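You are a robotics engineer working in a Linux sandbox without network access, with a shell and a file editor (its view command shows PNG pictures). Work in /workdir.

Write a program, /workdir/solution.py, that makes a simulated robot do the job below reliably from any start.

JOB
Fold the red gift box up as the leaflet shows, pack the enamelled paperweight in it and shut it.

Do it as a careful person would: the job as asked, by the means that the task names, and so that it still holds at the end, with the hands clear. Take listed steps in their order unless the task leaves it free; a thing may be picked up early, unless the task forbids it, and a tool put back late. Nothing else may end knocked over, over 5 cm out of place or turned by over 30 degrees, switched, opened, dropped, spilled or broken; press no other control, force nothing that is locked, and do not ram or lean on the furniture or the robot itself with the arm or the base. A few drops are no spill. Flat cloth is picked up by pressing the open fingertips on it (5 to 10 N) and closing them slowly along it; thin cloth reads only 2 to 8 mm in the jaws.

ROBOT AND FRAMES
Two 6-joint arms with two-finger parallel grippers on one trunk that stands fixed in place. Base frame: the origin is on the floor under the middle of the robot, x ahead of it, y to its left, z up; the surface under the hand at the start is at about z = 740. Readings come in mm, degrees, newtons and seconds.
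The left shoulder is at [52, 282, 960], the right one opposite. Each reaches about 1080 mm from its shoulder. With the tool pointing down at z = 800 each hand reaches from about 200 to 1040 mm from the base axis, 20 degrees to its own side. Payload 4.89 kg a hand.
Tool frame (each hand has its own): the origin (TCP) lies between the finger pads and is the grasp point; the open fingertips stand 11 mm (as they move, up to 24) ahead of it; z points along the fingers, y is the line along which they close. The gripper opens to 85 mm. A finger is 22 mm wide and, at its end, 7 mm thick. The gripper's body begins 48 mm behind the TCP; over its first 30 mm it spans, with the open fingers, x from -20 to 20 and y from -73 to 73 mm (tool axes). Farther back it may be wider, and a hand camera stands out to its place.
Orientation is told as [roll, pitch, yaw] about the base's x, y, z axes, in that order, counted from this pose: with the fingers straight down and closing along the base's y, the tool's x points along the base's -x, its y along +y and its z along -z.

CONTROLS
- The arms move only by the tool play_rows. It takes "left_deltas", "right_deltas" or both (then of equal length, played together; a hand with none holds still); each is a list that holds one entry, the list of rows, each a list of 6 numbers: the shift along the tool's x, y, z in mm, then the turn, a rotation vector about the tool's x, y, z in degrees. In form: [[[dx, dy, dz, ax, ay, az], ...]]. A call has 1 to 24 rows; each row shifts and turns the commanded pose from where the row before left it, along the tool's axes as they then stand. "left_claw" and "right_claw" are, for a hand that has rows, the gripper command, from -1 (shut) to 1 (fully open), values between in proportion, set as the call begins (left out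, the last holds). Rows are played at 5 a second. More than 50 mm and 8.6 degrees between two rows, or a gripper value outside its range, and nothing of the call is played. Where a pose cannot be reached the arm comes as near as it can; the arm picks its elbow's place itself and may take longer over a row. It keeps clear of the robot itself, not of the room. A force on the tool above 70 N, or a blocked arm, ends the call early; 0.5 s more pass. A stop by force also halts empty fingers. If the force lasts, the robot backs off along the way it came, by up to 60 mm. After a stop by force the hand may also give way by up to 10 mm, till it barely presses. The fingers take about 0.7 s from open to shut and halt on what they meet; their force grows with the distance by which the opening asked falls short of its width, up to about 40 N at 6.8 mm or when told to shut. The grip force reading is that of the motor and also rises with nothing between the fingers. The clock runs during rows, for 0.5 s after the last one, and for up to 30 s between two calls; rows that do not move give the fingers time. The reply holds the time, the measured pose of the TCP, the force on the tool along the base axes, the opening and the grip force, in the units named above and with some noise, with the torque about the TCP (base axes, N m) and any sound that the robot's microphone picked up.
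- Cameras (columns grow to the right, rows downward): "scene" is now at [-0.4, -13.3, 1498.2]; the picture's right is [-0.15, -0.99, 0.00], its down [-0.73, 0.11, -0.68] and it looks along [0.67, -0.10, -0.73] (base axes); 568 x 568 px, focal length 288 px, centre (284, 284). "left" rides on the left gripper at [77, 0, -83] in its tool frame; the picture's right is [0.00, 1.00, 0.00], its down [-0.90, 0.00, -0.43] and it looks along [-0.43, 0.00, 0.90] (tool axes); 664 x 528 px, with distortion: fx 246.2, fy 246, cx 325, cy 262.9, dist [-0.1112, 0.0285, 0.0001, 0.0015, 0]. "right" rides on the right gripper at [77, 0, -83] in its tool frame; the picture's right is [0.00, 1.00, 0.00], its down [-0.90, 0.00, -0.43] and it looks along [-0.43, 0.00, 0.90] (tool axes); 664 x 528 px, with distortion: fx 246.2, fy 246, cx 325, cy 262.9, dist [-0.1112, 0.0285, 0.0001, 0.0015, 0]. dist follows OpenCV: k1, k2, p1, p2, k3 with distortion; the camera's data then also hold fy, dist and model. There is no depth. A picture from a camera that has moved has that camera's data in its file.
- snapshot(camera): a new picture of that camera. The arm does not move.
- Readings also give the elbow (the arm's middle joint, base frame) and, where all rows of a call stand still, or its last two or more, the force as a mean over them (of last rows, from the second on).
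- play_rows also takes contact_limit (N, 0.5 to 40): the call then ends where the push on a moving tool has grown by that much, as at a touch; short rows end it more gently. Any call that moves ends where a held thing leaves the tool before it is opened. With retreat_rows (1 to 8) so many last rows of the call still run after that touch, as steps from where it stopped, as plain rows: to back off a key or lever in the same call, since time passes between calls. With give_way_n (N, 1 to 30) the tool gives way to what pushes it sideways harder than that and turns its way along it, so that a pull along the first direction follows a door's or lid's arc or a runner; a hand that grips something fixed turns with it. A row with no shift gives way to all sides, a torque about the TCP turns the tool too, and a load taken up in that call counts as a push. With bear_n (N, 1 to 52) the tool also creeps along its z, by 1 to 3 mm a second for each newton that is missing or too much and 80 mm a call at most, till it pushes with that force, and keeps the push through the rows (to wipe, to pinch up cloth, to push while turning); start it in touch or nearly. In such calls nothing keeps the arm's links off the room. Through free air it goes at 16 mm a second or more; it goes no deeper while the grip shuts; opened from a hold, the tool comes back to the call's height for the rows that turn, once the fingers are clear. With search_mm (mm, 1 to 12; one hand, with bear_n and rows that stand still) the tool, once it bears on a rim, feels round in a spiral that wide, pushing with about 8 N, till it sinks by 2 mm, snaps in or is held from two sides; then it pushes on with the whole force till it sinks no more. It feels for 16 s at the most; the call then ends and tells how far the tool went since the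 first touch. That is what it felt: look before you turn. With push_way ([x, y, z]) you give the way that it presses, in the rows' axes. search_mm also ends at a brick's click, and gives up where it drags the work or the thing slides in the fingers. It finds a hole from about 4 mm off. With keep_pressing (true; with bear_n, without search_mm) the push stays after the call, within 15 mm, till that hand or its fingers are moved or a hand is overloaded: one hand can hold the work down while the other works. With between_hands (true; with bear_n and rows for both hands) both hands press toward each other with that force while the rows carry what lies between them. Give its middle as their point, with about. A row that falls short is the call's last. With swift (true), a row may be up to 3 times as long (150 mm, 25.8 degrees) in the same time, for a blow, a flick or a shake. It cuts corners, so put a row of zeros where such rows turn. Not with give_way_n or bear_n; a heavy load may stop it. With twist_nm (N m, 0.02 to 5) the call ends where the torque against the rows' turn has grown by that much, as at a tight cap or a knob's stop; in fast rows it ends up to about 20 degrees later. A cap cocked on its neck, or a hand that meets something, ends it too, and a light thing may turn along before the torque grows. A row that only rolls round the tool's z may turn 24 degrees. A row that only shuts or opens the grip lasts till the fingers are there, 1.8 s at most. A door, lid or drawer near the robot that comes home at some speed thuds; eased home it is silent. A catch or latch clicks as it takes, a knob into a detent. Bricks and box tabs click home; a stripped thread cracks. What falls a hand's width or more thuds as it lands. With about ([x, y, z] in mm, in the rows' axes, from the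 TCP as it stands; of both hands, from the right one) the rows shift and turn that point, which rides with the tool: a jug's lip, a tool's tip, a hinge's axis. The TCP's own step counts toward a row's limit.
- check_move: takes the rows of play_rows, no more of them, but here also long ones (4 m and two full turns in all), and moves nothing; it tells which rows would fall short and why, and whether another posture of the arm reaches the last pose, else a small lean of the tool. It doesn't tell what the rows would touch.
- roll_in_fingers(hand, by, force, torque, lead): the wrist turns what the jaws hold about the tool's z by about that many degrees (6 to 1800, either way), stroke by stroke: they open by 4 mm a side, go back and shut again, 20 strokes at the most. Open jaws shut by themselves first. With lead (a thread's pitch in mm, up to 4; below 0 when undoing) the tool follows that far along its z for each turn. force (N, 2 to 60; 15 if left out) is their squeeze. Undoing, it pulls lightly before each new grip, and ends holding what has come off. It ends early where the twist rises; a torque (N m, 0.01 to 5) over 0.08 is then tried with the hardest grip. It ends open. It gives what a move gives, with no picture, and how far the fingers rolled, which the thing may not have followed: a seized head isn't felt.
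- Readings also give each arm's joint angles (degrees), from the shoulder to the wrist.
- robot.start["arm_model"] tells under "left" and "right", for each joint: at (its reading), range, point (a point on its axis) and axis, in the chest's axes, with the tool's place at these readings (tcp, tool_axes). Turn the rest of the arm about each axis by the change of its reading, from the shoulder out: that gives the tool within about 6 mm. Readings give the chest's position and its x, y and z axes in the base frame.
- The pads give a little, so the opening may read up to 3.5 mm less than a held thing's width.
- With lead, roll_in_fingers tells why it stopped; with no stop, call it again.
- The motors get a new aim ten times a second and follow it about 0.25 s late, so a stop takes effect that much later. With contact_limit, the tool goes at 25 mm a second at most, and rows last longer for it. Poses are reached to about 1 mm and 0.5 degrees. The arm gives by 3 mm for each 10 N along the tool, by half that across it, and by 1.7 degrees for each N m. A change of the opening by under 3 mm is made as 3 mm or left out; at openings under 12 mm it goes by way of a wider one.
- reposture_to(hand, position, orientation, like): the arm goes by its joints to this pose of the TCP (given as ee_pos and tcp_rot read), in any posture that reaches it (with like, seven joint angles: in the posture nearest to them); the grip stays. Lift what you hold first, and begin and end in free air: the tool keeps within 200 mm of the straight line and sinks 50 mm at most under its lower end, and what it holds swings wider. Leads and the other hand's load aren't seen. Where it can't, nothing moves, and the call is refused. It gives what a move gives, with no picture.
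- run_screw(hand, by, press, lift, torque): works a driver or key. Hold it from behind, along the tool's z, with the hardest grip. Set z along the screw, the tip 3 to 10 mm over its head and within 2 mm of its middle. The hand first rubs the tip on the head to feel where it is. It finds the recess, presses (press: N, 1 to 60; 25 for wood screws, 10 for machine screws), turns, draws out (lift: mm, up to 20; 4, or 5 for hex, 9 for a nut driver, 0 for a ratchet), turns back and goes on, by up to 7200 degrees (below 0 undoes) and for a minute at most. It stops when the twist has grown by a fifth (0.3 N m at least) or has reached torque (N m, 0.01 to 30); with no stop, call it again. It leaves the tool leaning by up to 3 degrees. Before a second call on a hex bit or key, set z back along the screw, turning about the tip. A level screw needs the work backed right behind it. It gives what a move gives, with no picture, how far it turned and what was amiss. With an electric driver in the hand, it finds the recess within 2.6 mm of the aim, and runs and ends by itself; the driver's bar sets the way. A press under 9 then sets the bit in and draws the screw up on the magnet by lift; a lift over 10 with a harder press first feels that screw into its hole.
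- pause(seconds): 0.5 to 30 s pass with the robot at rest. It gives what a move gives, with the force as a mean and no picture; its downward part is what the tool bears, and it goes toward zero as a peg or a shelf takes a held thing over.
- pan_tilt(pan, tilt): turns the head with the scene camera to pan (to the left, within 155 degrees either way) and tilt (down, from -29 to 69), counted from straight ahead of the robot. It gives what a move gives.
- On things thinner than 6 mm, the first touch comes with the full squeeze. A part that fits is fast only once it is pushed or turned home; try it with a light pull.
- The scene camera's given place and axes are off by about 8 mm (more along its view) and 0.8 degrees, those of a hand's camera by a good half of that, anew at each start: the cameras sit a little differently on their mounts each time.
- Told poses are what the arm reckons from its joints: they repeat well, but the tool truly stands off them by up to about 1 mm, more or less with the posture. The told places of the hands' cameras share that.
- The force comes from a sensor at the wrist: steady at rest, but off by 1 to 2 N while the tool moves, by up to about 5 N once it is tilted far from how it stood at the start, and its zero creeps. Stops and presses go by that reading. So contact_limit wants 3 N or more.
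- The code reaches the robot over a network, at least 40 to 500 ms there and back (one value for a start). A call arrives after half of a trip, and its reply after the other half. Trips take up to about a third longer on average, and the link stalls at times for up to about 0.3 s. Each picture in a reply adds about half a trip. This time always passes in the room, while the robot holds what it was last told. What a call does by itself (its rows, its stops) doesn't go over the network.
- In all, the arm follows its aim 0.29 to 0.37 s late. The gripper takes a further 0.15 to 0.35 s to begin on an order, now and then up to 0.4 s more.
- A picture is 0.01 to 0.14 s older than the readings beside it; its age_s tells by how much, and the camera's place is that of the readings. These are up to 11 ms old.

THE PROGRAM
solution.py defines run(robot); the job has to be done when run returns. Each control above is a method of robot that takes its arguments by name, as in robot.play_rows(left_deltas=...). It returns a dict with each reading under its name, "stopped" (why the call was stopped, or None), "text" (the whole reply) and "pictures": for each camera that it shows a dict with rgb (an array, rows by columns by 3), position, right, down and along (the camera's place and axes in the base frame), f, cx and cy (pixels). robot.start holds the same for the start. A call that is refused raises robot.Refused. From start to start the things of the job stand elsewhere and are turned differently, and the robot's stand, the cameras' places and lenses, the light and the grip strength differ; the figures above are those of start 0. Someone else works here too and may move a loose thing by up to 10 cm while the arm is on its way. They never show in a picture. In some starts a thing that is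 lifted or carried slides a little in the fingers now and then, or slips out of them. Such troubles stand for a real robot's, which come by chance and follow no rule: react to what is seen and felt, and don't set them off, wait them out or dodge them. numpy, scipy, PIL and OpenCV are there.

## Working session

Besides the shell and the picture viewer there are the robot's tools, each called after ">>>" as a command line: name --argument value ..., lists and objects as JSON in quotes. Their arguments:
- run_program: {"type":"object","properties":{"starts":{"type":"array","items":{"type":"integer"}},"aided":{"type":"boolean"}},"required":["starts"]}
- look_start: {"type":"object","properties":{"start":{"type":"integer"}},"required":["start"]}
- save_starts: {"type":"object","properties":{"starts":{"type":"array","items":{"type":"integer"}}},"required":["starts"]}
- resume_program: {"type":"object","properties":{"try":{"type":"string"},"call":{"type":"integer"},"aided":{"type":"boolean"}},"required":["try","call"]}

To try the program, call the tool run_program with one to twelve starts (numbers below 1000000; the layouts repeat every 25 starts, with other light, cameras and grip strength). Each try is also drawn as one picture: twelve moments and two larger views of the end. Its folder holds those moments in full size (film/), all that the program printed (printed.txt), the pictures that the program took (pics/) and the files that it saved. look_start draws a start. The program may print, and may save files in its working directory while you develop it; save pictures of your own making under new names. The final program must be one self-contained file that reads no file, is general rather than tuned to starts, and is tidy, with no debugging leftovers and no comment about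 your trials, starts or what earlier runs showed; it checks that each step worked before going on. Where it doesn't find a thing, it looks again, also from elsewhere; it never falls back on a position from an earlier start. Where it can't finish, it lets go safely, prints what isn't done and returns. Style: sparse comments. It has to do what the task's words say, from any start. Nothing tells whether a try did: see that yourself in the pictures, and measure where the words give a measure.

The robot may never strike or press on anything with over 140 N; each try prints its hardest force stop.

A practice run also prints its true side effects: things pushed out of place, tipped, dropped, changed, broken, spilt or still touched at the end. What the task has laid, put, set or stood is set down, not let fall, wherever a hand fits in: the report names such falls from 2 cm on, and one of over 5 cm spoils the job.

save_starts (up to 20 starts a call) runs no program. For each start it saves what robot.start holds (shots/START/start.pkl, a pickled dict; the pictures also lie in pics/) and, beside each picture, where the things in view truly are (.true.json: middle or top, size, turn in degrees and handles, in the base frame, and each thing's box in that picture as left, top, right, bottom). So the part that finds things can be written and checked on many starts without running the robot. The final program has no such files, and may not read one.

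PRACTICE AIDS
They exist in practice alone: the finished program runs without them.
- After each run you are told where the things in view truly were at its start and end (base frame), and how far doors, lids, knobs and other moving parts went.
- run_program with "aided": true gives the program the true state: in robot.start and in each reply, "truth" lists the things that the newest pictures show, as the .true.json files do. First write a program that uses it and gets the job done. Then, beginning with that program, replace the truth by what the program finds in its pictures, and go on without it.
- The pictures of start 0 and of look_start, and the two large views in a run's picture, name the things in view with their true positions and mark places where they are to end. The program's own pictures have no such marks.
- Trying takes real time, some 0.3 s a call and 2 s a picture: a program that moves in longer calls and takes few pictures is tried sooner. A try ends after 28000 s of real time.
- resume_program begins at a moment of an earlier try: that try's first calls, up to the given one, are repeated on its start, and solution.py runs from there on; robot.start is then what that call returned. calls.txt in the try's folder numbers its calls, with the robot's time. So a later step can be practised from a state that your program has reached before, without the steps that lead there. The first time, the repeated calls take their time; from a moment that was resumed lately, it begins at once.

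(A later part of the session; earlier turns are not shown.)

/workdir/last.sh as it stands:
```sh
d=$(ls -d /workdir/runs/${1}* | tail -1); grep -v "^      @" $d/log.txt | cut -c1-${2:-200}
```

```bash
cd /workdir && ./last.sh 075_start37 200 | sed 's/| true.*//' | head -90; cat tmp/fault.py; cat build.sh
```

```text
   calib {'scene': [-9.8, -7.8, 7.9, -0.7, 0.0, 0.5], 'left': [-3.0, 4.0, 1.1, -0.1, 0.2, 0.3], 'right': [2.8, 5.0, -4.6, -0.3, -0.0, 0.1]} err[0.2 0.2]0.1 edge 198
* find [0.0-58] box[392.   5.]17 est  
* side- [58.0-109] box[393.   5.]17 est  
     r35:170/0.93 d1 err[-0.2 -0.1]-0.1 ; l43:145/0.97 d1 err[ 0.3 -0.1]-0.0
side-: FAULT 2 self.arms.move(hand, *map(against, np.arange(over, 13, -7.5)
   survey [393.   5.] 17 err[0.1 0.3]-0.1
* side- [130.3-177] box[394.   5.]17 est s-=90 
     l71:119/0.98 d1 err[ 0.7 -0.4]0.0 ; r79:88/0.93 d1 err[-0.5  0.1]-0.2 ; r86:105/1.00 d1 err[-0.   0.2]-0.3
* side+ [176.9-258] box[394.   6.]17 est s+=87 
     r94:169/0.95 d1 err[0.4 1.1]-0.3 ; l102:131/0.99 d1 err[0.1 1.7]0.1 ; l122:102/0.98 d0 err[0.6 1.3]0.1
* front ear+ [257.7-300] box[394.   6.]17 est s+=87 fe+=-19 
     l130:142/0.95 d2 err[-0.3  0.5]-0.1 ; r138:94/0.98 d1 err[0.5 1.2]0.0
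front ear+: FAULT 3 if self.arms.move(hand, *(at(*p) for p in sweep), rest=2, co
   survey [393.   5.] 17 err[-0.2 -0. ]-0.1
* front ear+ [319.4-366] box[393.   6.]17 est s+=72 fe+=94 
     l157:132/0.89 d1 err[-0.6  0.4]-0.1 ; r165:100/0.99 d2 err[1.1 1.5]-0.1 ; r173:154/0.97 d1 err[0.2 1.1]-0.1
* front ear- [365.5-372] box[393.   5.]17 est s-=90 fe-=-19 
     r176:75/1.00 d1 err[-0.2  0.1]-0.1
front ear-: FAULT 1 self.arms.descend(hand, at(142, 66))
   survey [393.   5.] 17 err[-0.2  0. ]-0.1
* front ear- [390.1-435] box[394.   6.]17 est s-=81 fe-=94 
     l192:142/0.95 d1 err[-0.6  0.9]-0.1 ; r200:74/1.00 d1 err[-0.4  0.1]-0.2 ; r208:134/0.99 d1 err[0.1 0.7]-0.1
* back ear+ [434.6-478] box[394.   6.]17 est s+=72 be+=-19 
     r216:173/0.95 d1 err[ 0.3 -0.2]-0.2 ; l224:96/0.92 d2 err[0.2 1.1]0.1
back ear+: FAULT 3 if self.arms.move(hand, *(at(*p) for p in sweep), rest=2, co
   survey [415.  -7.] 12 err[-0.3  0.6]-0.2
* back ear+ [498.3-558] box[416.  -7.]12 est s+=88 be+=106 
     r243:173/0.92 d1 err[ 0.  -0.3]-0.0 ; l251:92/0.83 d2 err[-0.   1.2]0.2 ; l259:170/0.99 d1 err[-0.1  1. ]-0.1 ; l267:99/0.98 d1 err[0.1 1.1]0.1
* back ear- [558.5-577] box[415.  -8.]12 est s-=81 be-=-19 
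     l270:103/0.96 d2 err[-0.9  0.3]-0.2
back ear-: FAULT 3 if self.arms.move(hand, *(at(*p) for p in sweep), rest=2, co
   survey [404. -14.] 14 err[0.2 0.6]-0.4
* back ear- [597.4-658] box[403. -15.]14 est s-=92 be-=94 
     r289:172/0.91 d1 err[ 0.5 -0.8]-0.5 ; l297:101/0.92 d1 err[-0.4 -0.2]-0.5 ; l305:145/0.99 d1 err[-0.1  0.7]-0.5 ; l313:118/0.95 d1 err[-0.3 -0. ]-0.5
   carry [403. -15.]14 -> [512. 260.]0       @316 r [   0.2 -125.3  129.5] F[-0.2 -0.9 -0.5] w0 
got [513. 260.]-1
* front wall [657.5-780] box[514. 261.]-0 est fw=42 
     l320:121/0.90 d1 err[-0.2 -0.6]-0.4 ; l330:134/0.96 d2 err[-0.9 -0.9]-0.5 ; l333:140/0.96 d1 err[ 0.  -0.4]-0.3 ; r341:99/0.93 d1 err[ 0.7 -0. ]-0.4
front wall: FAULT 9 arms.move(hand, outer_tip(-58.5, max(width - 6, 8)), step=3,
   STOP stopped in row 4 (right hand): the held thing left the tool; the commanded pose is now the measured one
   survey [514. 262.] -1 err[0.1 0.1]-0.5
   STOP stopped in row 3 (right hand): the held thing left the tool; the commanded pose is now the measured one
* front wall [801.5-890] box[514. 263.]-1 est fw=42 
     l382:82/0.95 d1 err[0.5 1.2]-0.4 ; r390:6/0.38 d0 err[0.1 1.2]-0.4
front wall: the tabs did not click home
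   survey [515. 262.] -1 err[-0.6 -0. ]-0.5
   STOP stopped in row 3 (right hand): the held thing left the tool; the commanded pose is now the measured one
* front wall [910.1-997] box[515. 263.]-1 est fw=42 
     l433:83/0.98 d1 err[-0.2  1.2]-0.4 ; r441:4/0.40 d0 err[-0.2  1. ]0.1
front wall: the tabs did not click home
   survey [515. 263.] -1 err[-0.1 -0.3]-0.0
   STOP stopped in row 4 (right hand): the held thing left the tool; the commanded pose is now the measured one
* front wall [1017.7-1104] box[516. 264.]-1 est fw=42 
     l485:88/0.98 d1 err[0.3 0.7]-0.0 ; r493:5/0.29 d0 err[0.1 0.7]-0.0
front wall: the tabs did not click home
   survey [516. 263.] -1 err[-0.3  0.3]-0.1
   STOP stopped in row 3 (right hand): the held thing left the tool; the commanded pose is now the measured one
* front wall [1123.7-1211] box[516. 264.]-1 est fw=42 
     l536:87/0.97 d1 err[0.1 1.2]-0.0 ; r544:5/0.36 d0 err[-0.1  1. ]-0.1
front wall: the tabs did not click home
Not done: front wall, back wall, wing+, wing-, flap, pack, shut
import random as _r, inspect as _i
_mv=Arms.move; _F={}
_BODY={'side':('fold_side',5),'front ear':('fold_ear',4),'back ear':('fold_ear',7),'front wall':('roll_front',22),'back wall':('raise_back',6),'wing':('fold_wing',13),'flap':('fold_flap',7),'shut':('shut',14)}
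def move2(self,hand,*p,**k):
    j=_J[0]; r=_mv(self,hand,*p,**k)
    if j and j.box and j.agenda():
        t=j.agenda()[0]; kind=t.rstrip('+-'); st=[f.function for f in _i.stack(0)]
        if kind in _BODY and kind in KINDS and _BODY[kind][0] in st and not {'take_station','lift_edge','see_cover'}&set(st):
            if t not in _F: _F[t]=_r.SystemRandom().randint(1,_BODY[kind][1]); _F[t+'n']=_F[t]
            _F[t]-=1
            if _F[t]==0:
                f=[f for f in _i.stack(1) if f.function==_BODY[kind][0]][0]
                raise Trouble(f'FAULT {_F[t+"n"]} '+f.code_context[0].strip()[:60])
    return r
Arms.move=move2
#!/bin/bash
# build.sh final | build.sh dev ['extra python lines']
cd /workdir; cat src/[a-f]_*.py > solution.py
if [ "$1" = dev ]; then cat dev.py >> solution.py; echo "$2" >> solution.py; fi
python3 -c "import ast;ast.parse(open('solution.py').read())" && python3 -m pyflakes solution.py 2>/dev/null | head
```

```bash
cd /workdir && sed -n 320,452p src/f_job.py
```

```text
            angle = read_angle(view, self.box, name)
            if angle < least[name]:
                raise Trouble(f'the {name} stands at only {angle:.0f} degrees')
            self.box.angles[name] = angle
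            self.box.loose.discard(name)

    def fold_side(self, name):
        """Bend a side far over, so that it springs back upright."""
        station, view = self.take_station(name)
        hand, (x, y, outward) = station.worker, PANELS[name][1]
        hinge, length, radius = self.box.child(x, y, outward), 43.3, 34

        def at(u, z):
            return hinge.pose(u + 11, 0, z, station.spots[0][3] - outward)

        def against(angle):
            c, s = cs(angle)
            if angle <= 90:
                return at((length - 1) * c + s, max(1.4 + (length - 1) * (s - 1) + radius, 2))
            return at(radius * c + 1.35 * s, 1.4 + radius * s - 1.35 * c)

        angle = read_angle(view, self.box, name) if name in self.box.loose else 0
        ears = [ear + name[-1] for ear in ('front ear', 'back ear')]
        self.box.loose.update(ears + [name])
        if angle < 35:
            self.lift_edge(hand, at, length, 15, 50)
        if angle < 80:
            over = 154 if angle < 70 else 154 + 0.7 * (87 - angle)
            self.arms.move(hand, at(length + 7, 40), at(length + 7, 4))
            self.arms.move(hand, *map(against, np.arange(over, 13, -7.5)[::-1]), rest=2)
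            self.arms.pause(10)
            self.arms.move(hand, *map(against, np.arange(over, 64, -15)))
        self.box.angles.update({name: 87, **dict.fromkeys(ears, -19)})
        self.arms.rise(hand, self.height)
        self.check_angles(hand, {name: 78})

    def fold_ear(self, name):
        hand = self.take_station(name)[0].worker
        s, k, side = ENDS[name[-1]], SIGN[hand], 'side' + name[-1]

        def at(x, y, z=7):
            return self.box.pose(s * x, k * y, z, 180)

        self.arms.descend(hand, at(142, 66))
        self.box.loose.add(name)
        # Halfway the finger slides upward, which lifts the ear's corner over the slots in the base.
        sweep = [(132, 75), (122, 82), (112, 95), (100, 105), (85, 104), (70, 97), (58, 87), (52, 77),
                 (55, 68, 14), (58, 60, 21), (58, 53, 21), (57, 44, 14), (60, 35), (67.5, 28.7)]
        if self.arms.move(hand, *(at(*p) for p in sweep), rest=2, contact_limit=12):
            self.arms.move(hand, self.arms.aim[hand] + np.r_[self.box.axes @ [0, 10 * k, 5], 0, 0, 0], step=4)
            raise Trouble('it caught on something')
        self.arms.pause(4)
        self.arms.move(hand, at(54, 33), at(42, 41), at(38, 41), step=15)
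        self.box.angles[name] = 90
        self.arms.rise(hand, self.height)
        self.check_angles(hand, {side: 65, name: 72})
        if hand == LEFT:
            outside = self.box.pose(s * 120, 0, 25, 180)
            self.arms.move(hand, at_height(outside, self.height))
            self.arms.descend(hand, outside)
            self.arms.move(hand, self.box.pose(s * 102.5, 0, 25, 180), step=10, rest=8)
            self.arms.move(hand, outside, step=10)
            self.arms.rise(hand, self.height)
            self.check_angles(hand, {side: 75})

    def roll_front(self, task):
        """Raise the front wall, roll it over the ears and press its tabs home."""
        arms, hand = self.arms, self.take_station(task)[0].worker

        def face(y, z):
            return self.box.pose(0, y - 11, z, -90)

        def inner_tip(y, z):
            c, s = cs(25)
            return self.box.pose(0, y - 21 * c, z - 21 * s - 1, 180, 0, -25)

        def outer_tip(y, opening, lean=0):
            c, s = cs(lean)
            return self.box.pose(0, y + opening / 2 * c, 9 + opening / 2 * s - short_tips(opening), 180, 0, -lean)

        self.box.loose.add(task)
        if 'front wall' not in self.box.angles:
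            self.lift_edge(hand, lambda u, z: face(-92.5 - u, z), 55, 13, 46)
            arms.move(hand, face(-154.5, 4), rest=1)
            arms.move(hand, *(face(*p) for p in [(-144, 3), (-141, 12), (-130, 29), (-116, 46), (-98.5, 60), (-82.5, 67),
                                                 (-62, 71), (-45, 72), (-33, 69), (-25, 60), (-22, 49)]), step=6, rest=4)
            arms.move(hand, face(-34, 75), face(-69, 76), face(-114, 70), step=20)
            self.box.angles.update(zip(ROLL, (42, 41, 2)))
            arms.clicks = 0
        arms.settle(hand, inner_tip(-125, 66), opening=42)
        arms.move(hand, *(inner_tip(*p) for p in [(-95, 66), (-75, 70), (-52, 72), (-36, 66), (-22, 51), (-17, 40), (-17, 28)]),
                  step=6, rest=2)
        for opening, lean in [(38, 10), (32, 0), (25, 0)]:
            arms.move(hand, outer_tip(-58, opening, lean), step=5, opening=opening, rest=2)
        for _ in range(8):
            width = arms.width(hand)
            if width < 10.5:
                break
            arms.move(hand, outer_tip(-58.5, max(width - 6, 8)), step=3, opening=max(width - 12, 0), rest=4)
        arms.move(hand, outer_tip(-68, 30), opening=30, rest=3)
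        arms.rise(hand, 70)
        for x in (0, 50, -50):
            arms.settle(hand, self.box.pose(x, -52, 62, 180), opening=0)
            arms.move(hand, self.box.pose(x, -52, 48, 180), self.box.pose(x, -52, 39, 180), step=3, rest=3)
            arms.rise(hand, 62)
            if arms.clicks >= 2:
                break
        else:
            raise Trouble('the tabs did not click home')
        self.box.angles.update(zip(ROLL, (90, 88, 92)))
        self.box.angles.update({kind + end: 90 for kind in ('side', 'front ear') for end in ENDS})
        self.box.loose.discard(task)
        arms.rise(hand, self.height)
        self.look(hand)

    def see_cover(self, hand, spot=(-30, 235, 0, 180)):
        """Find how back wall and lid have come to rest."""
        self.box.loose.add('back wall')
        view = self.hover(hand, spot, 85)
        self.box.loose.discard('back wall')
        self.box = match_cover(view, self.box)
        return view

    def raise_back(self, task):
        """Tip the tray up onto its back wall and set it down again; the cover comes halfway up with it."""
        arms, station = self.arms, self.take_station(task)[0]
        hand, end = station.worker, np.sign(station.spots[1][0])

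        def at(angle, out=0):
            return self.box.pose(*tipped(end, angle, out))

        arms.settle(hand, at(0, 110), at(0, 60), opening=30)
        self.pinch(hand, at(0), 'side wall')
```

```bash
cd /workdir && cat src/d_arms.py; cat dev.py
```

```text
# ---------------------------------------------------------------- moving

DOWN = np.diag([-1.0, 1.0, -1.0])
SHOULDER = np.array([60.0, 420.0, 960.0])


def tool_axes(pose):
    return turn([-pose[5], pose[4], 0]) @ turn([0, 0, pose[3] - 180]) @ DOWN


def pose_of(tip, camera, ahead):
    """The pose of a tool whose x and z axes are camera and ahead."""
    slant = np.linalg.norm(ahead[:2]) + 1e-9
    lean = -ahead[:2] / slant * np.degrees(np.arctan2(slant, -ahead[2]))
    x, y, _ = turn([lean[1], -lean[0], 0]) @ camera
    return np.r_[tip, np.degrees(np.arctan2(y, x)), lean]


def astride(panel, angles, x, y, off=0, tilt=0):
    """Box-frame pose of fingers that straddle a panel of the cover from above; tilt leans them toward its +x."""
    axes, shift = fold_frames(angles)[panel]
    c, s = cs(tilt)
    return pose_of(axes @ [x, y, off] + shift, axes @ [-c, s, 0], axes @ [-s, -c, 0])


def leaning(bearing, angle):
    """Camera bearing and lean of a tool whose top and camera point the same way."""
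    c, s = cs(bearing)
    return bearing, angle * c, angle * s


def at_height(pose, z):
    return np.r_[pose[:2], TABLE + z, pose[3:]]


def short_tips(opening):
    """How far open fingertips stand behind shut ones."""
    return np.interp(opening, [20, 43, 60, 72, 85], [0, 1, 3.7, 7, 13])


def upward(poses):
    lean = np.radians(poses[..., 4:])
    size = np.linalg.norm(lean, axis=-1, keepdims=True)
    return np.concatenate([lean * np.sinc(size / np.pi), np.cos(size)], -1)


def wrist(poses):
    return poses[..., :3] + 266 * upward(poses)


def posture(hand, poses):
    """Bearing of the arm's plane, and millimetres to spare before the arm is stretched out or folded up."""
    up = upward(poses)
    x, y, z = np.moveaxis(wrist(poses) - SHOULDER * [1, SIGN[hand], 1], -1, 0)
    radius = np.maximum(np.hypot(x, y), 134)
    bearing = np.arctan2(y, x) + SIGN[hand] * np.arcsin(133 / radius)
    tilt = np.arctan2(up[..., 0] * np.cos(bearing) + up[..., 1] * np.sin(bearing), up[..., 2])
    ahead = np.sqrt(radius ** 2 - 133 ** 2) - 100 * np.cos(tilt)
    stretch = np.hypot(ahead, z + 100 * np.sin(tilt))
    return np.degrees(bearing), np.min([805 - stretch, stretch - 160, radius - 285], 0)


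def reach(hand, poses):
    """Millimetres to spare, the other shoulder and the wrist's roll included."""
    bearing, spare = posture(hand, poses)
    apart = np.linalg.norm(wrist(poses)[..., :2] - SHOULDER[:2] * [1, -SIGN[hand]], axis=-1)
    return np.min([spare, apart - 310, 3 * (np.abs(wrap(poses[..., 3] - bearing)) - 12)], 0)


def within_reach(hand, pose):
    """The pose, drawn toward the middle of the arm's range as far as need be."""
    pose = pose.copy()
    for _ in range(30):
        if posture(hand, pose)[1] < 5:
            pose[:2] += 0.04 * ([500, 150 * SIGN[hand]] - pose[:2])
    return pose


def unwound(hand, pose):
    return np.r_[pose[:3], wrap(pose[3], posture(hand, pose)[0]), pose[4:]]


def row_between(a, b):
    before, after = tool_axes(a), tool_axes(b)
    shift = b[:3] - a[:3] - TIP * (after[:, 2] - before[:, 2])
    return np.r_[shift @ before, Rotation.from_matrix(before.T @ after).as_rotvec(degrees=True)].tolist()


class Arms:
    """Moves the hands through poses as Place.pose gives them."""

    def __init__(self, robot):
        self.robot, self.now = robot, robot.start
        self.aim = {hand: self.measured(hand) for hand in SIGN}
        self.clicks = 0

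    def measured(self, hand):
        axes = Rotation.from_euler('xyz', self.now[hand + '_tcp_rot'], degrees=True).as_matrix() @ DOWN
        return unwound(hand, pose_of(self.now[hand + '_ee_pos'] + TIP * axes[:, 2], axes[:, 0], axes[:, 2]))

    def force(self, hand):
        return np.array(self.now[hand + '_force'])

    def width(self, hand):
        return self.now[hand + '_width']

    def note(self, reply):
        self.now = reply
        self.clicks += sum(line.count('click') for line in reply['text'].splitlines() if line.startswith('heard'))

    def pause(self, seconds):
        self.note(self.robot.pause(seconds=seconds))

    def check(self, hand, path):
        picks = [path[k] for k in np.unique(np.linspace(0, len(path) - 1, 25).round().astype(int))]
        rows = [row_between(a, b) for a, b in zip(picks, picks[1:])]
        verdict = self.robot.check_move(**{hand + '_deltas': [rows]})['text']
        if 'would fall short' in verdict:
            raise OutOfReach(verdict)

    def move(self, hand, *poses, step=45.0, opening=None, rest=0, carrying=False, **options):
        """Go straight from pose to pose; tells whether a contact limit ended the move."""
        path = [self.aim[hand]]
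        for pose in poses:
            gap = unwound(hand, pose) - path[-1]
            count = max(np.linalg.norm(gap[:3]) / step, (abs(gap[3]) + np.linalg.norm(gap[4:])) / 8, 1)
            path += list(np.linspace(path[-1], path[-1] + gap, int(np.ceil(count)) + 1)[1:])
        if 'bear_n' not in options and np.linalg.norm(wrist(path[-1]) - wrist(path[0])) > 100:
            self.check(hand, path)
        path = path[1:] + path[-1:] * rest
        if opening is not None:
            options[hand + '_claw'] = opening / 42.5 - 1
        while path:
            part, path = path[:24], path[24:]
            rows = [row_between(a, b) for a, b in zip([self.aim[hand]] + part, part)]
            self.note(self.robot.play_rows(**{hand + '_deltas': [rows]}, **options))
            stopped, short = self.now['stopped'], re.search('.*out of reach.*', self.now['text'])
            self.aim[hand] = self.measured(hand) if stopped or short or 'bear_n' in options else part[-1]
            if short:
                raise OutOfReach(short.group())
            if stopped and 'held thing' in stopped and not carrying:
                # Card that springs off an open finger is reported like a dropped thing.
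                row = re.search(r'row (\d+)', stopped)
                path = part[int(row.group(1)) - 1 if row else -1:] + path
                path.insert(0, (self.aim[hand] + path[0]) / 2)
            elif stopped and 'as was asked' in stopped:
                return True
            elif stopped:
                raise Trouble(stopped)
        return False

    def settle(self, hand, *poses, **options):
        """A move that ends in free air, where the aim is tied to the measured pose again."""
        touched = self.move(hand, *poses, rest=1, **options)
        self.aim[hand] = self.measured(hand)
        return touched

    def grip(self, hand, opening):
        self.move(hand, rest=4, opening=opening)

    def rise(self, hand, height):
        if self.measured(hand)[2] < TABLE + height - 10:
            self.settle(hand, within_reach(hand, at_height(self.aim[hand], height)), step=30)

    def descend(self, hand, pose, careful_from=60):
        """Down to a pose that should be in free air, feeling the way over the last stretch."""
        self.move(hand, at_height(pose, max(careful_from, pose[2] - TABLE)))
        if self.settle(hand, pose, step=10, contact_limit=6):
            raise Trouble(f'the {hand} hand met something on its way down')

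    def bear(self, hand, force, *poses, **options):
        down = (tool_axes(self.aim[hand]).T @ [0, 0, -1]).tolist()
        self.move(hand, *poses, rest=3, bear_n=force, push_way=down, **options)


# ======== development overlay ========
import pickle, os, time, traceback
np.set_printoptions(precision=1, suppress=True, linewidth=220)
RESUME = None
STOP_AFTER = None
ONCE = False
_T = {}
_print=print; _NOTES=[]
def print(*a,**k):
    with open('log.txt','a') as f: _print(*a,**k,file=f)
    t=' '.join(map(str,a))
    if t and not t.startswith((' ','*','got')): _NOTES.append(t[:70])
_SH = {'left side':'side-','right side':'side+','left front ear':'front ear-','right front ear':'front ear+','left back ear':'back ear-','right back ear':'back ear+','left lid wing':'wing-','right lid wing':'wing+','lid flap':'flap'}
def _short(n): return ''.join(w[0] for w in n.rstrip('+-').split())+(n[-1] if n[-1] in '+-' else '') if n!='flap' else 'fl'
def _truth(r):
    t=r.get('truth')
    if t:
        t=t['things'] if isinstance(t,dict) else t
        for x in t:
            n=x['name'].replace('red gift box ',''); _T[_SH.get(n,n)]=x
        _T['fresh']={_SH.get(x['name'].replace('red gift box ',''),x['name'].replace('red gift box ','')) for x in t}
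def _angs(): return ' '.join(f"{_short(n)}={_T[n]['now']:.0f}" for n in PANELS if n in _T and abs(_T[n].get('now',0))>.6)
_LAST={}
def _changes():
    out=[]
    for n in PANELS:
        if n in _T and abs(_T[n].get('now',0)-_LAST.get(n,0))>1.5: _LAST[n]=_T[n]['now']; out.append(f"{_short(n)}={_LAST[n]:.0f}")
    w=_T.get('enamelled paperweight')
    if w and np.linalg.norm(np.subtract(w['centre'],_LAST.get('w',0)))>2: _LAST['w']=w['centre']; out.append(f"pw{np.round(w['centre'])}")
    return ' '.join(out)
def _true_box():
    b=_T.get('red gift box')
    if not b: return None
    P=[(0,0)];Q=[b['centre'][:2]]
    for n in ('side-','side+','front wall','back wall'):
        if n in _T['fresh']: P.append(PANELS[n][1][:2]);Q.append(_T[n]['pivot'][:2])
    P=np.array(P,float);Q=np.array(Q,float); a=[np.radians(b['yaw'])]
    if len(P)>2:
        H=(P-P.mean(0)).T@(Q-Q.mean(0)); a.append(np.arctan2(H[0,1]-H[1,0],H[0,0]+H[1,1]))
    yaw=np.degrees(np.angle(np.exp(1j*np.array(a)).sum()))
    return Place(*(Q-P@turn([0,0,yaw])[:2,:2].T).mean(0),yaw,TABLE)
def _err(box):
    t=_true_box()
    return '' if t is None else f"err{t.local(box.origin)[:2]}{wrap(box.yaw-t.yaw):.1f}"
class _Robot:
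    def __init__(s,r): s._r=r; s.start=r.start; s.Refused=r.Refused; s.n=0; s.pics=0; s.clock=0; s.top=0
    def __getattr__(s,k):
        f=getattr(s._r,k)
        def g(**a):
            r=f(**a); _truth(r); s.n+=1; s.clock=r.get('clock',s.clock)
            if r.get('stopped') and 'as was asked' not in r['stopped']: print('   STOP',r['stopped'][:110])
            for l in r['text'].splitlines():
                if l.startswith('heard'): print('  ',l,f'[{s.clock:.0f}]')
            return r
        return g
_look,_do,_move,_find,_survey=Job.look,Job.do,Arms.move,Job.find,Job.survey
_J=[None]; _LK=[]
def _save(job,view,tag):
    d=dict(job.__dict__); keep=dict(mounts=job.mounts,angles=job.box.angles,loose=job.box.loose)
    keep['box']=(*job.box.origin[:2],job.box.yaw); keep['camera']=view.name; keep['truth']={k:v for k,v in _T.items()}
    keep['position']=view.position; keep['tag']=tag
    pickle.dump(keep,open(f'look_{job.robot.n:03d}.pkl','wb'))
def look(self,hand,**k):
    b=self.box; v0=self.view; got=[]
    self.view=lambda c:(got.append(v0(c)),got[-1])[1]
    try: return _look(self,hand,**k)
    finally:
        del self.view
        h,s=agreement(got[0],self.box)
        _LK.append(f"{hand[0]}{self.robot.n}:{h}/{s:.2f} d{self.box.gap(b):.0f} {_err(self.box)}"+''.join(f" {_short(n)}{self.box.angles[n]-_T[n]['now']:+.0f}" for n in SWAYING if n in self.box.angles and n in _T)); _save(self,got[0],self.agenda()[0])
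def do(self,task):
    _J[0]=self; _LK.clear(); t0=self.robot.clock
    st={k:v for k,v in self.__dict__.items() if k not in('robot','arms','box','table')}
    if self.box: st['angles'],st['loose']=self.box.angles,self.box.loose
    st['box']=self.box and (*self.box.origin[:2],self.box.yaw); st['table']=self.table and self.table.__dict__; st['aim']=self.arms.aim
    pickle.dump(st,open(f"state_{task.replace(' ','_')}_{t0:.0f}.pkl",'wb'))
    try: _do(self,task)
    except Trouble as e:
        if ONCE: print('TROUBLE',e); raise SystemExit
        raise
    finally:
        est=' '.join(f'{_short(n)}={a:.0f}' for n,a in (self.box.angles if self.box else {}).items() if n in (task,'side'+task[-1]) or (task in('shut','flap') and n in SWAYING))
        print(f"* {task} [{t0:.1f}-{self.robot.clock:.0f}] box{self.box.origin[:2].round() if self.box else ''}{self.box.yaw if self.box else 0:.0f} est {est} | true {_angs()}")
        if _LK: print('    ',' ; '.join(_LK))
    if task==STOP_AFTER: raise SystemExit
def move(self,hand,*p,**k):
    try: return _move(self,hand,*p,**k)
    finally:
        j=_J[0]
        if j and j.box and j.agenda():
            print(f"      @{self.robot.n} {hand[0]} {j.box.local(self.measured(hand)[:3])} F{self.force(hand)@j.box.axes} w{self.width(hand):.0f}",_changes())
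def find(self):
    _find(self); print('   calib',{k:v.round(1).tolist() for k,v in self.mounts.items()},_err(self.box),'edge',round(self.table.edge))
def survey(self):
    _survey(self); print('   survey',self.box.origin[:2].round(),round(self.box.yaw),_err(self.box))
Job.look,Job.do,Arms.move,Job.find,Job.survey=look,do,move,find,survey
for _n in('carry','slide'):
    def _w(f,n):
        def g(self,goal,*a):
            print(f'   {n} {self.box.origin[:2].round()}{self.box.yaw:.0f} -> {goal.origin[:2]}{goal.yaw:.0f}',end=' ')
            try: f(self,goal,*a)
            finally: print(f'got {self.box.origin[:2].round()}{self.box.yaw:.0f}')
        return g
    setattr(Job,_n,_w(getattr(Job,_n),_n))
_fw=find_weight
def find_weight(view,table,near,shift,*a):
    p=_fw(view,table,near,shift,*a); w=_T.get('enamelled paperweight')
    print('   weight',view.name,p and p.lie,w and w.get('tilt'),p and p.origin[:2].round(),(p.origin[:2]-w['centre'][:2],round(wrap(2*(p.yaw-w['yaw']))/2)) if p and w else '')
    return p
_init,_run=Job.__init__,run
def init(self,robot):
    _init(self,robot)
    if RESUME:
        st=pickle.load(open(RESUME,'rb')); self.arms.aim=st.pop('aim')
        st['box']=Box(*st['box'],st.pop('angles'),st.pop('loose')); t=Table.__new__(Table); t.__dict__.update(st['table']); st['table']=t
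        st.pop('floor',None); self.__dict__.update(st); robot.clock=robot.start['clock']
Job.__init__=init
def run(robot):
    try: _run(_Robot(robot))
    except SystemExit: pass
    except Exception: print(traceback.format_exc()); _print(traceback.format_exc()[-500:])
    _print(' | '.join(_NOTES)); _print(_angs())
```

```bash
cd /workdir && grep -n "" runs/075_start37/log.txt | sed -n '/carry/,$p' | sed 's/| true/|/' | cut -c1-170 | head -110
```

```text
226:   carry [403. -15.]14 -> [512. 260.]0       @316 r [   0.2 -125.3  129.5] F[-0.2 -0.9 -0.5] w0 
227:      @317 r [ -44.8 -285.   150.2] F[0.5 0.2 0.9] w0 
228:      @319 l [ 93.3  -0.6 129.9] F[-0.3  0.4 -0.5] w30 
229:      @321 l [92.1  0.  60.2] F[ 0.1 -0.  -0.1] w30 
230:      @322 l [92.  -0.5 13.6] F[-0.3  0.4  0.5] w30 
231:      @323 l [92.  -0.5 13.6] F[-0.1 -0.2  0.3] w3 s+=90
232:      @326 l [263.7 216.2  16.6] F[-0.8 -0.3 -0.5] w3 
233:      @327 l [92.2  0.  16.6] F[-0.5 -0.4  0. ] w30 s+=88
234:      @329 l [ 92.   -0.1 131. ] F[-0.4 -0.  -0.3] w30 
235:got [513. 260.]-1
236:      @332 l [  0.   27.7 129.7] F[ 0.6 -0.5 -0.4] w0 
237:      @334 l [-0.1 27.6 60.7] F[ 0.7 -1.1  0.4] w0 
238:      @335 l [-0.5 27.9 16.2] F[ 0.  -0.5 -0.2] w0 
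239:      @336 l [ 0.8 27.8  8.8] F[ 0.2 -0.9  0.1] w0 
240:      @337 l [ 0.8 27.7  7. ] F[-6.8 -3.6 35.9] w0 
241:      @338 l [ 0.8 27.7  7. ] F[-3.  -3.4 41. ] w0 
242:      @340 r [   0.  -164.8  129.7] F[ 0.  -0.5  1. ] w0 
243:      @342 r [  -0.9 -164.7   59.8] F[ 0.2 -0.2  1. ] w0 
244:      @343 r [  -0.3 -165.1    5. ] F[ 0.6 -0.1  1. ] w0 
245:      @344 r [  -0.5 -164.3   -0.1] F[ 0.3 -0.8  6.6] w0 
246:      @345 r [  -0.4 -160.3    0.7] F[ 0.3 -0.4  1. ] w0 
247:      @346 r [  -0.8 -158.4    0.4] F[ 0.3 -0.3  0.7] w0 
248:      @347 r [  -0.7 -158.4    0.6] F[ 0.8 -4.5  0.7] w0 
249:      @348 r [  -0.6 -158.3    0.3] F[ -0.8 -10.6   1.2] w0 
250:      @349 r [  -0.4 -157.8    0.2] F[ -1.4 -13.3   1.6] w0 
251:      @350 r [  -0.2 -142.3   37.8] F[-0.7 -9.3  4.9] w0 fw=3 wt=33 iw=15
252:      @351 r [  -0.8 -164.9   46.9] F[0.1 0.2 1.3] w0 fw=0 wt=12 iw=-0
253:      @352 r [  -0.9 -165.4    3.7] F[ 0.7 -0.2  1.3] w0 
254:      @355 r [ -0.7 -32.   49.1] F[ 1.  -0.9  4.1] w0 fw=84 wt=83 iw=10
255:      @356 r [  -0.7 -124.7   68.9] F[0.1 0.1 0.6] w0 fw=43 wt=43 iw=2
256:      @358 r [  -0.5 -144.3   55.4] F[-0.3 -0.8  0.7] w42 
257:      @361 r [  0.6 -36.2  20.7] F[-0.1 -3.7  6.6] w43 fw=91 wt=98 iw=13 s+=90
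258:      @362 r [  0.3 -37.7  14.2] F[-0.1 -0.8  6.2] w38 iw=31
259:      @363 r [  0.4 -41.   10.8] F[-0.3 -1.9  5.9] w33 iw=45 fe+=92
260:      @364 r [  0.3 -44.3  10.2] F[ 0.4 -0.1  5. ] w26 iw=55 fe-=92
261:      @365 r [  0.3 -46.4  10.2] F[0.4 1.  4.2] w22 fw=88 wt=95 iw=64 fe+=90 fe-=90
262:* front wall [657.5-780] box[514. 261.]-0 est fw=42 | fw=88 wt=95 iw=64 s+=90 fe+=90 be+=93 s-=90 fe-=90 be-=93
263:     l320:121/0.90 d1 err[-0.2 -0.6]-0.4 ; l330:134/0.96 d2 err[-0.9 -0.9]-0.5 ; l333:140/0.96 d1 err[ 0.  -0.4]-0.3 ; r341:99/0.93 d1 err[ 0.7 -0. ]-0.4
264:front wall: FAULT 9 arms.move(hand, outer_tip(-58.5, max(width - 6, 8)), step=3,
265:   STOP stopped in row 4 (right hand): the held thing left the tool; the commanded pose is now the measured one
266:      @368 r [  0.3 -48.2 130.1] F[-0.1  0.1  0.5] w13 fw=52 wt=57 iw=41 s+=88 fe+=92 fe-=92
267:      @370 l [ -0.5  25.8 115.8] F[ 0.3 -0.8 -0.5] w0 
268:      @372 r [ -79.6 -630.6  292.5] F[-0.1 -0.1  1. ] w13 
269:      @373 l [ -0.4  25.6 130. ] F[ 0.9 -0.6 -0.8] w0 
270:      @375 l [-85.3 107.9 289.9] F[ 0.  -0.5 -0.4] w0 
271:      @378 l [-49.2  45.1 209.7] F[-0.7  0.1 -0.7] w85 
272:   survey [514. 262.] -1 err[0.1 0.1]-0.5
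273:      @381 l [  0.3  27.7 130.7] F[-0.2 -1.4  0. ] w0 
274:      @383 l [-0.8 27.9 59.9] F[ 0.4 -1.1  0.2] w0 
275:      @384 l [-0.4 28.2 15.5] F[ 0.  -0.9 -0.1] w0 
276:      @385 l [-0.1 28.3  8.9] F[ 0.3 -0.8  0.2] w0 
277:      @386 l [-0.1 28.5  7.1] F[-6.4 -3.  35.6] w0 
278:      @387 l [-0.  28.5  7.1] F[-5.2 -2.3 41.4] w0 
279:      @389 r [  -2.  -166.   128.2] F[ 0.1 -0.5  0.7] w0 
280:      @392 r [   0.6 -144.4   56.5] F[-0.3 -1.   0.3] w42 
281:      @395 r [  0.2 -35.7  21.4] F[-0.8 -3.1  5.6] w48 fw=91 wt=73 iw=47 fe+=95
282:      @396 r [  1.1 -38.7  15. ] F[-0.4 -3.9  6.6] w45 wt=81 iw=56 fe-=95
283:      @397 r [  0.6 -40.6  12.4] F[ 0.9 -0.4  8.2] w39 fw=88 wt=92 fe+=90 fe-=90
284:      @398 r [  0.6 -42.4  12.7] F[2.4 3.1 5.8] w35 iw=59 s+=90
285:      @399 r [  0.5 -42.3  12.6] F[ 0.9 -0.9  8.2] w35 
286:      @400 r [  0.5 -42.2  12.6] F[ 1.4 -0.8  8.3] w35 
287:      @401 r [  0.6 -42.2  12.6] F[ 1.2 -0.8  8.2] w35 
288:      @402 r [  0.6 -42.2  12.6] F[ 1.  -0.5  8.3] w35 
289:      @403 r [  0.6 -42.2  12.6] F[ 1.3 -0.7  7.7] w35 
290:      @404 r [  0.6 -42.2  12.6] F[ 1.8 -0.5  7.7] w35 
291:      @405 r [  0.7 -42.1  12.6] F[ 1.4 -0.3  7.9] w35 
292:      @406 r [  0.7 -42.1  12.6] F[ 1.5 -0.2  7.9] w35 
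293:      @407 r [ -0.1 -48.4  12.3] F[0.9 9.8 4.9] w37 wt=94 iw=65
294:   STOP stopped in row 3 (right hand): the held thing left the tool; the commanded pose is now the measured one
295:      @409 r [ -0.4 -52.7  69.9] F[ 0.1 -0.7  1. ] w30 fw=52 wt=57 iw=41 s+=88
296:      @410 r [  0.5 -52.3  62.6] F[0.3 0.  1.8] w0 fw=46
297:      @411 r [ -0.  -51.1  46.1] F[-2.5 -1.7 16.5] w0 wt=71 iw=53 s+=90 fe+=93 fe-=92
298:      @412 r [ -0.4 -52.   62.1] F[ 0.  -0.6  0.8] w0 fw=48 wt=59 iw=42 s+=88
299:      @413 r [ 50.  -52.4  61.2] F[-0.1 -0.1  1.2] w0 fw=50
300:      @414 r [ 50.5 -51.   45.9] F[-0.7 -1.2 13.1] w0 wt=71 iw=52 s+=89 fe+=96 fe-=94
301:      @415 r [ 50.3 -51.2  62.6] F[ 0.7 -0.4  1.1] w0 wt=59 iw=42 s+=88 fe+=94
302:      @416 r [-50.4 -52.   62.4] F[ 0.5 -0.4  1.3] w0 
303:      @417 r [-50.  -51.   45.8] F[-3.5 -2.  16.2] w0 wt=71 iw=51 fe+=98 fe-=96
304:      @418 r [-50.4 -51.9  62. ] F[ 0.7 -0.5  0.6] w0 wt=59 iw=42 fe+=94 fe-=93
305:* front wall [801.5-890] box[514. 263.]-1 est fw=42 | fw=50 wt=59 iw=42 s+=88 fe+=94 be+=92 s-=90 fe-=93 be-=92
306:     l382:82/0.95 d1 err[0.5 1.2]-0.4 ; r390:6/0.38 d0 err[0.1 1.2]-0.4
307:front wall: the tabs did not click home
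308:      @419 r [-49.8 -52.1 129.4] F[ 0.6 -0.1  0.4] w0 wt=57
309:      @421 l [ -1.2  26.6 116.3] F[ 0.6 -0.6 -0.8] w0 
310:      @423 r [ -76.7 -633.9  290.5] F[ 0.1 -0.1  0.7] w0 
311:      @424 l [ -0.7  26.7 129.8] F[ 0.2 -0.8 -1.3] w0 
312:      @426 l [-85.6 106.7 290.3] F[ 0.1  0.2 -0.6] w0 
313:      @429 l [-48.   42.9 210.4] F[-0.2  0.4 -0.1] w85 
314:   survey [515. 262.] -1 err[-0.6 -0. ]-0.5
315:      @432 l [ -0.2  28.2 129.6] F[ 0.8 -1.  -0.1] w0 
316:      @434 l [ 0.7 27.6 60.1] F[ 0.6 -0.2 -0.2] w0 
317:      @435 l [-0.  27.8 16. ] F[ 0.4 -0.9  0. ] w0 
318:      @436 l [ 0.4 27.7  9.3] F[ 0.2 -0.9 -0.2] w0 
319:      @437 l [ 0.6 27.7  7.2] F[-6.8 -4.  36.5] w0 
320:      @438 l [ 0.6 27.7  7.2] F[-1.8 -2.7 40.7] w0 
321:      @440 r [  -0.1 -165.9  129. ] F[ 0.5 -0.5  1. ] w0 
322:      @443 r [   0.5 -143.3   56.4] F[-0.2 -1.4  0.4] w42 
323:      @446 r [  0.3 -36.   21.5] F[ 0.1 -1.7  6.7] w48 fw=90 wt=73 iw=48
324:      @447 r [  0.8 -39.4  15. ] F[ 0.7 -3.1  6.9] w45 wt=81 iw=57
325:      @448 r [  1.  -41.2  12.4] F[ 1.2 -1.   6.9] w38 wt=92 s+=90 fe+=91
326:      @449 r [  0.8 -43.2  12.6] F[1.9 2.4 7.5] w35 fw=88 wt=95 fe+=90 fe-=90
327:      @450 r [  0.8 -42.7  12.5] F[ 0.5 -1.3  8.2] w35 
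328:      @451 r [  0.9 -42.7  12.5] F[ 0.3 -0.9  8.2] w35 
329:      @452 r [  0.9 -42.7  12.5] F[ 0.3 -0.7  8.2] w35 
330:      @453 r [  0.9 -42.4  12.5] F[ 0.6 -0.7  8.2] w35 
331:      @454 r [  0.9 -42.4  12.5] F[ 0.7 -0.7  7.9] w35 
332:      @455 r [  0.9 -42.4  12.5] F[ 0.5 -0.8  8.2] w35 
333:      @456 r [  0.9 -42.4  12.5] F[ 0.7 -0.3  7.9] w35 
334:      @457 r [  0.9 -42.3  12.5] F[ 0.9 -0.6  7.9] w35 
335:      @458 r [  0.4 -48.   12. ] F[ 1.2 10.6  6.3] w38 iw=64
```

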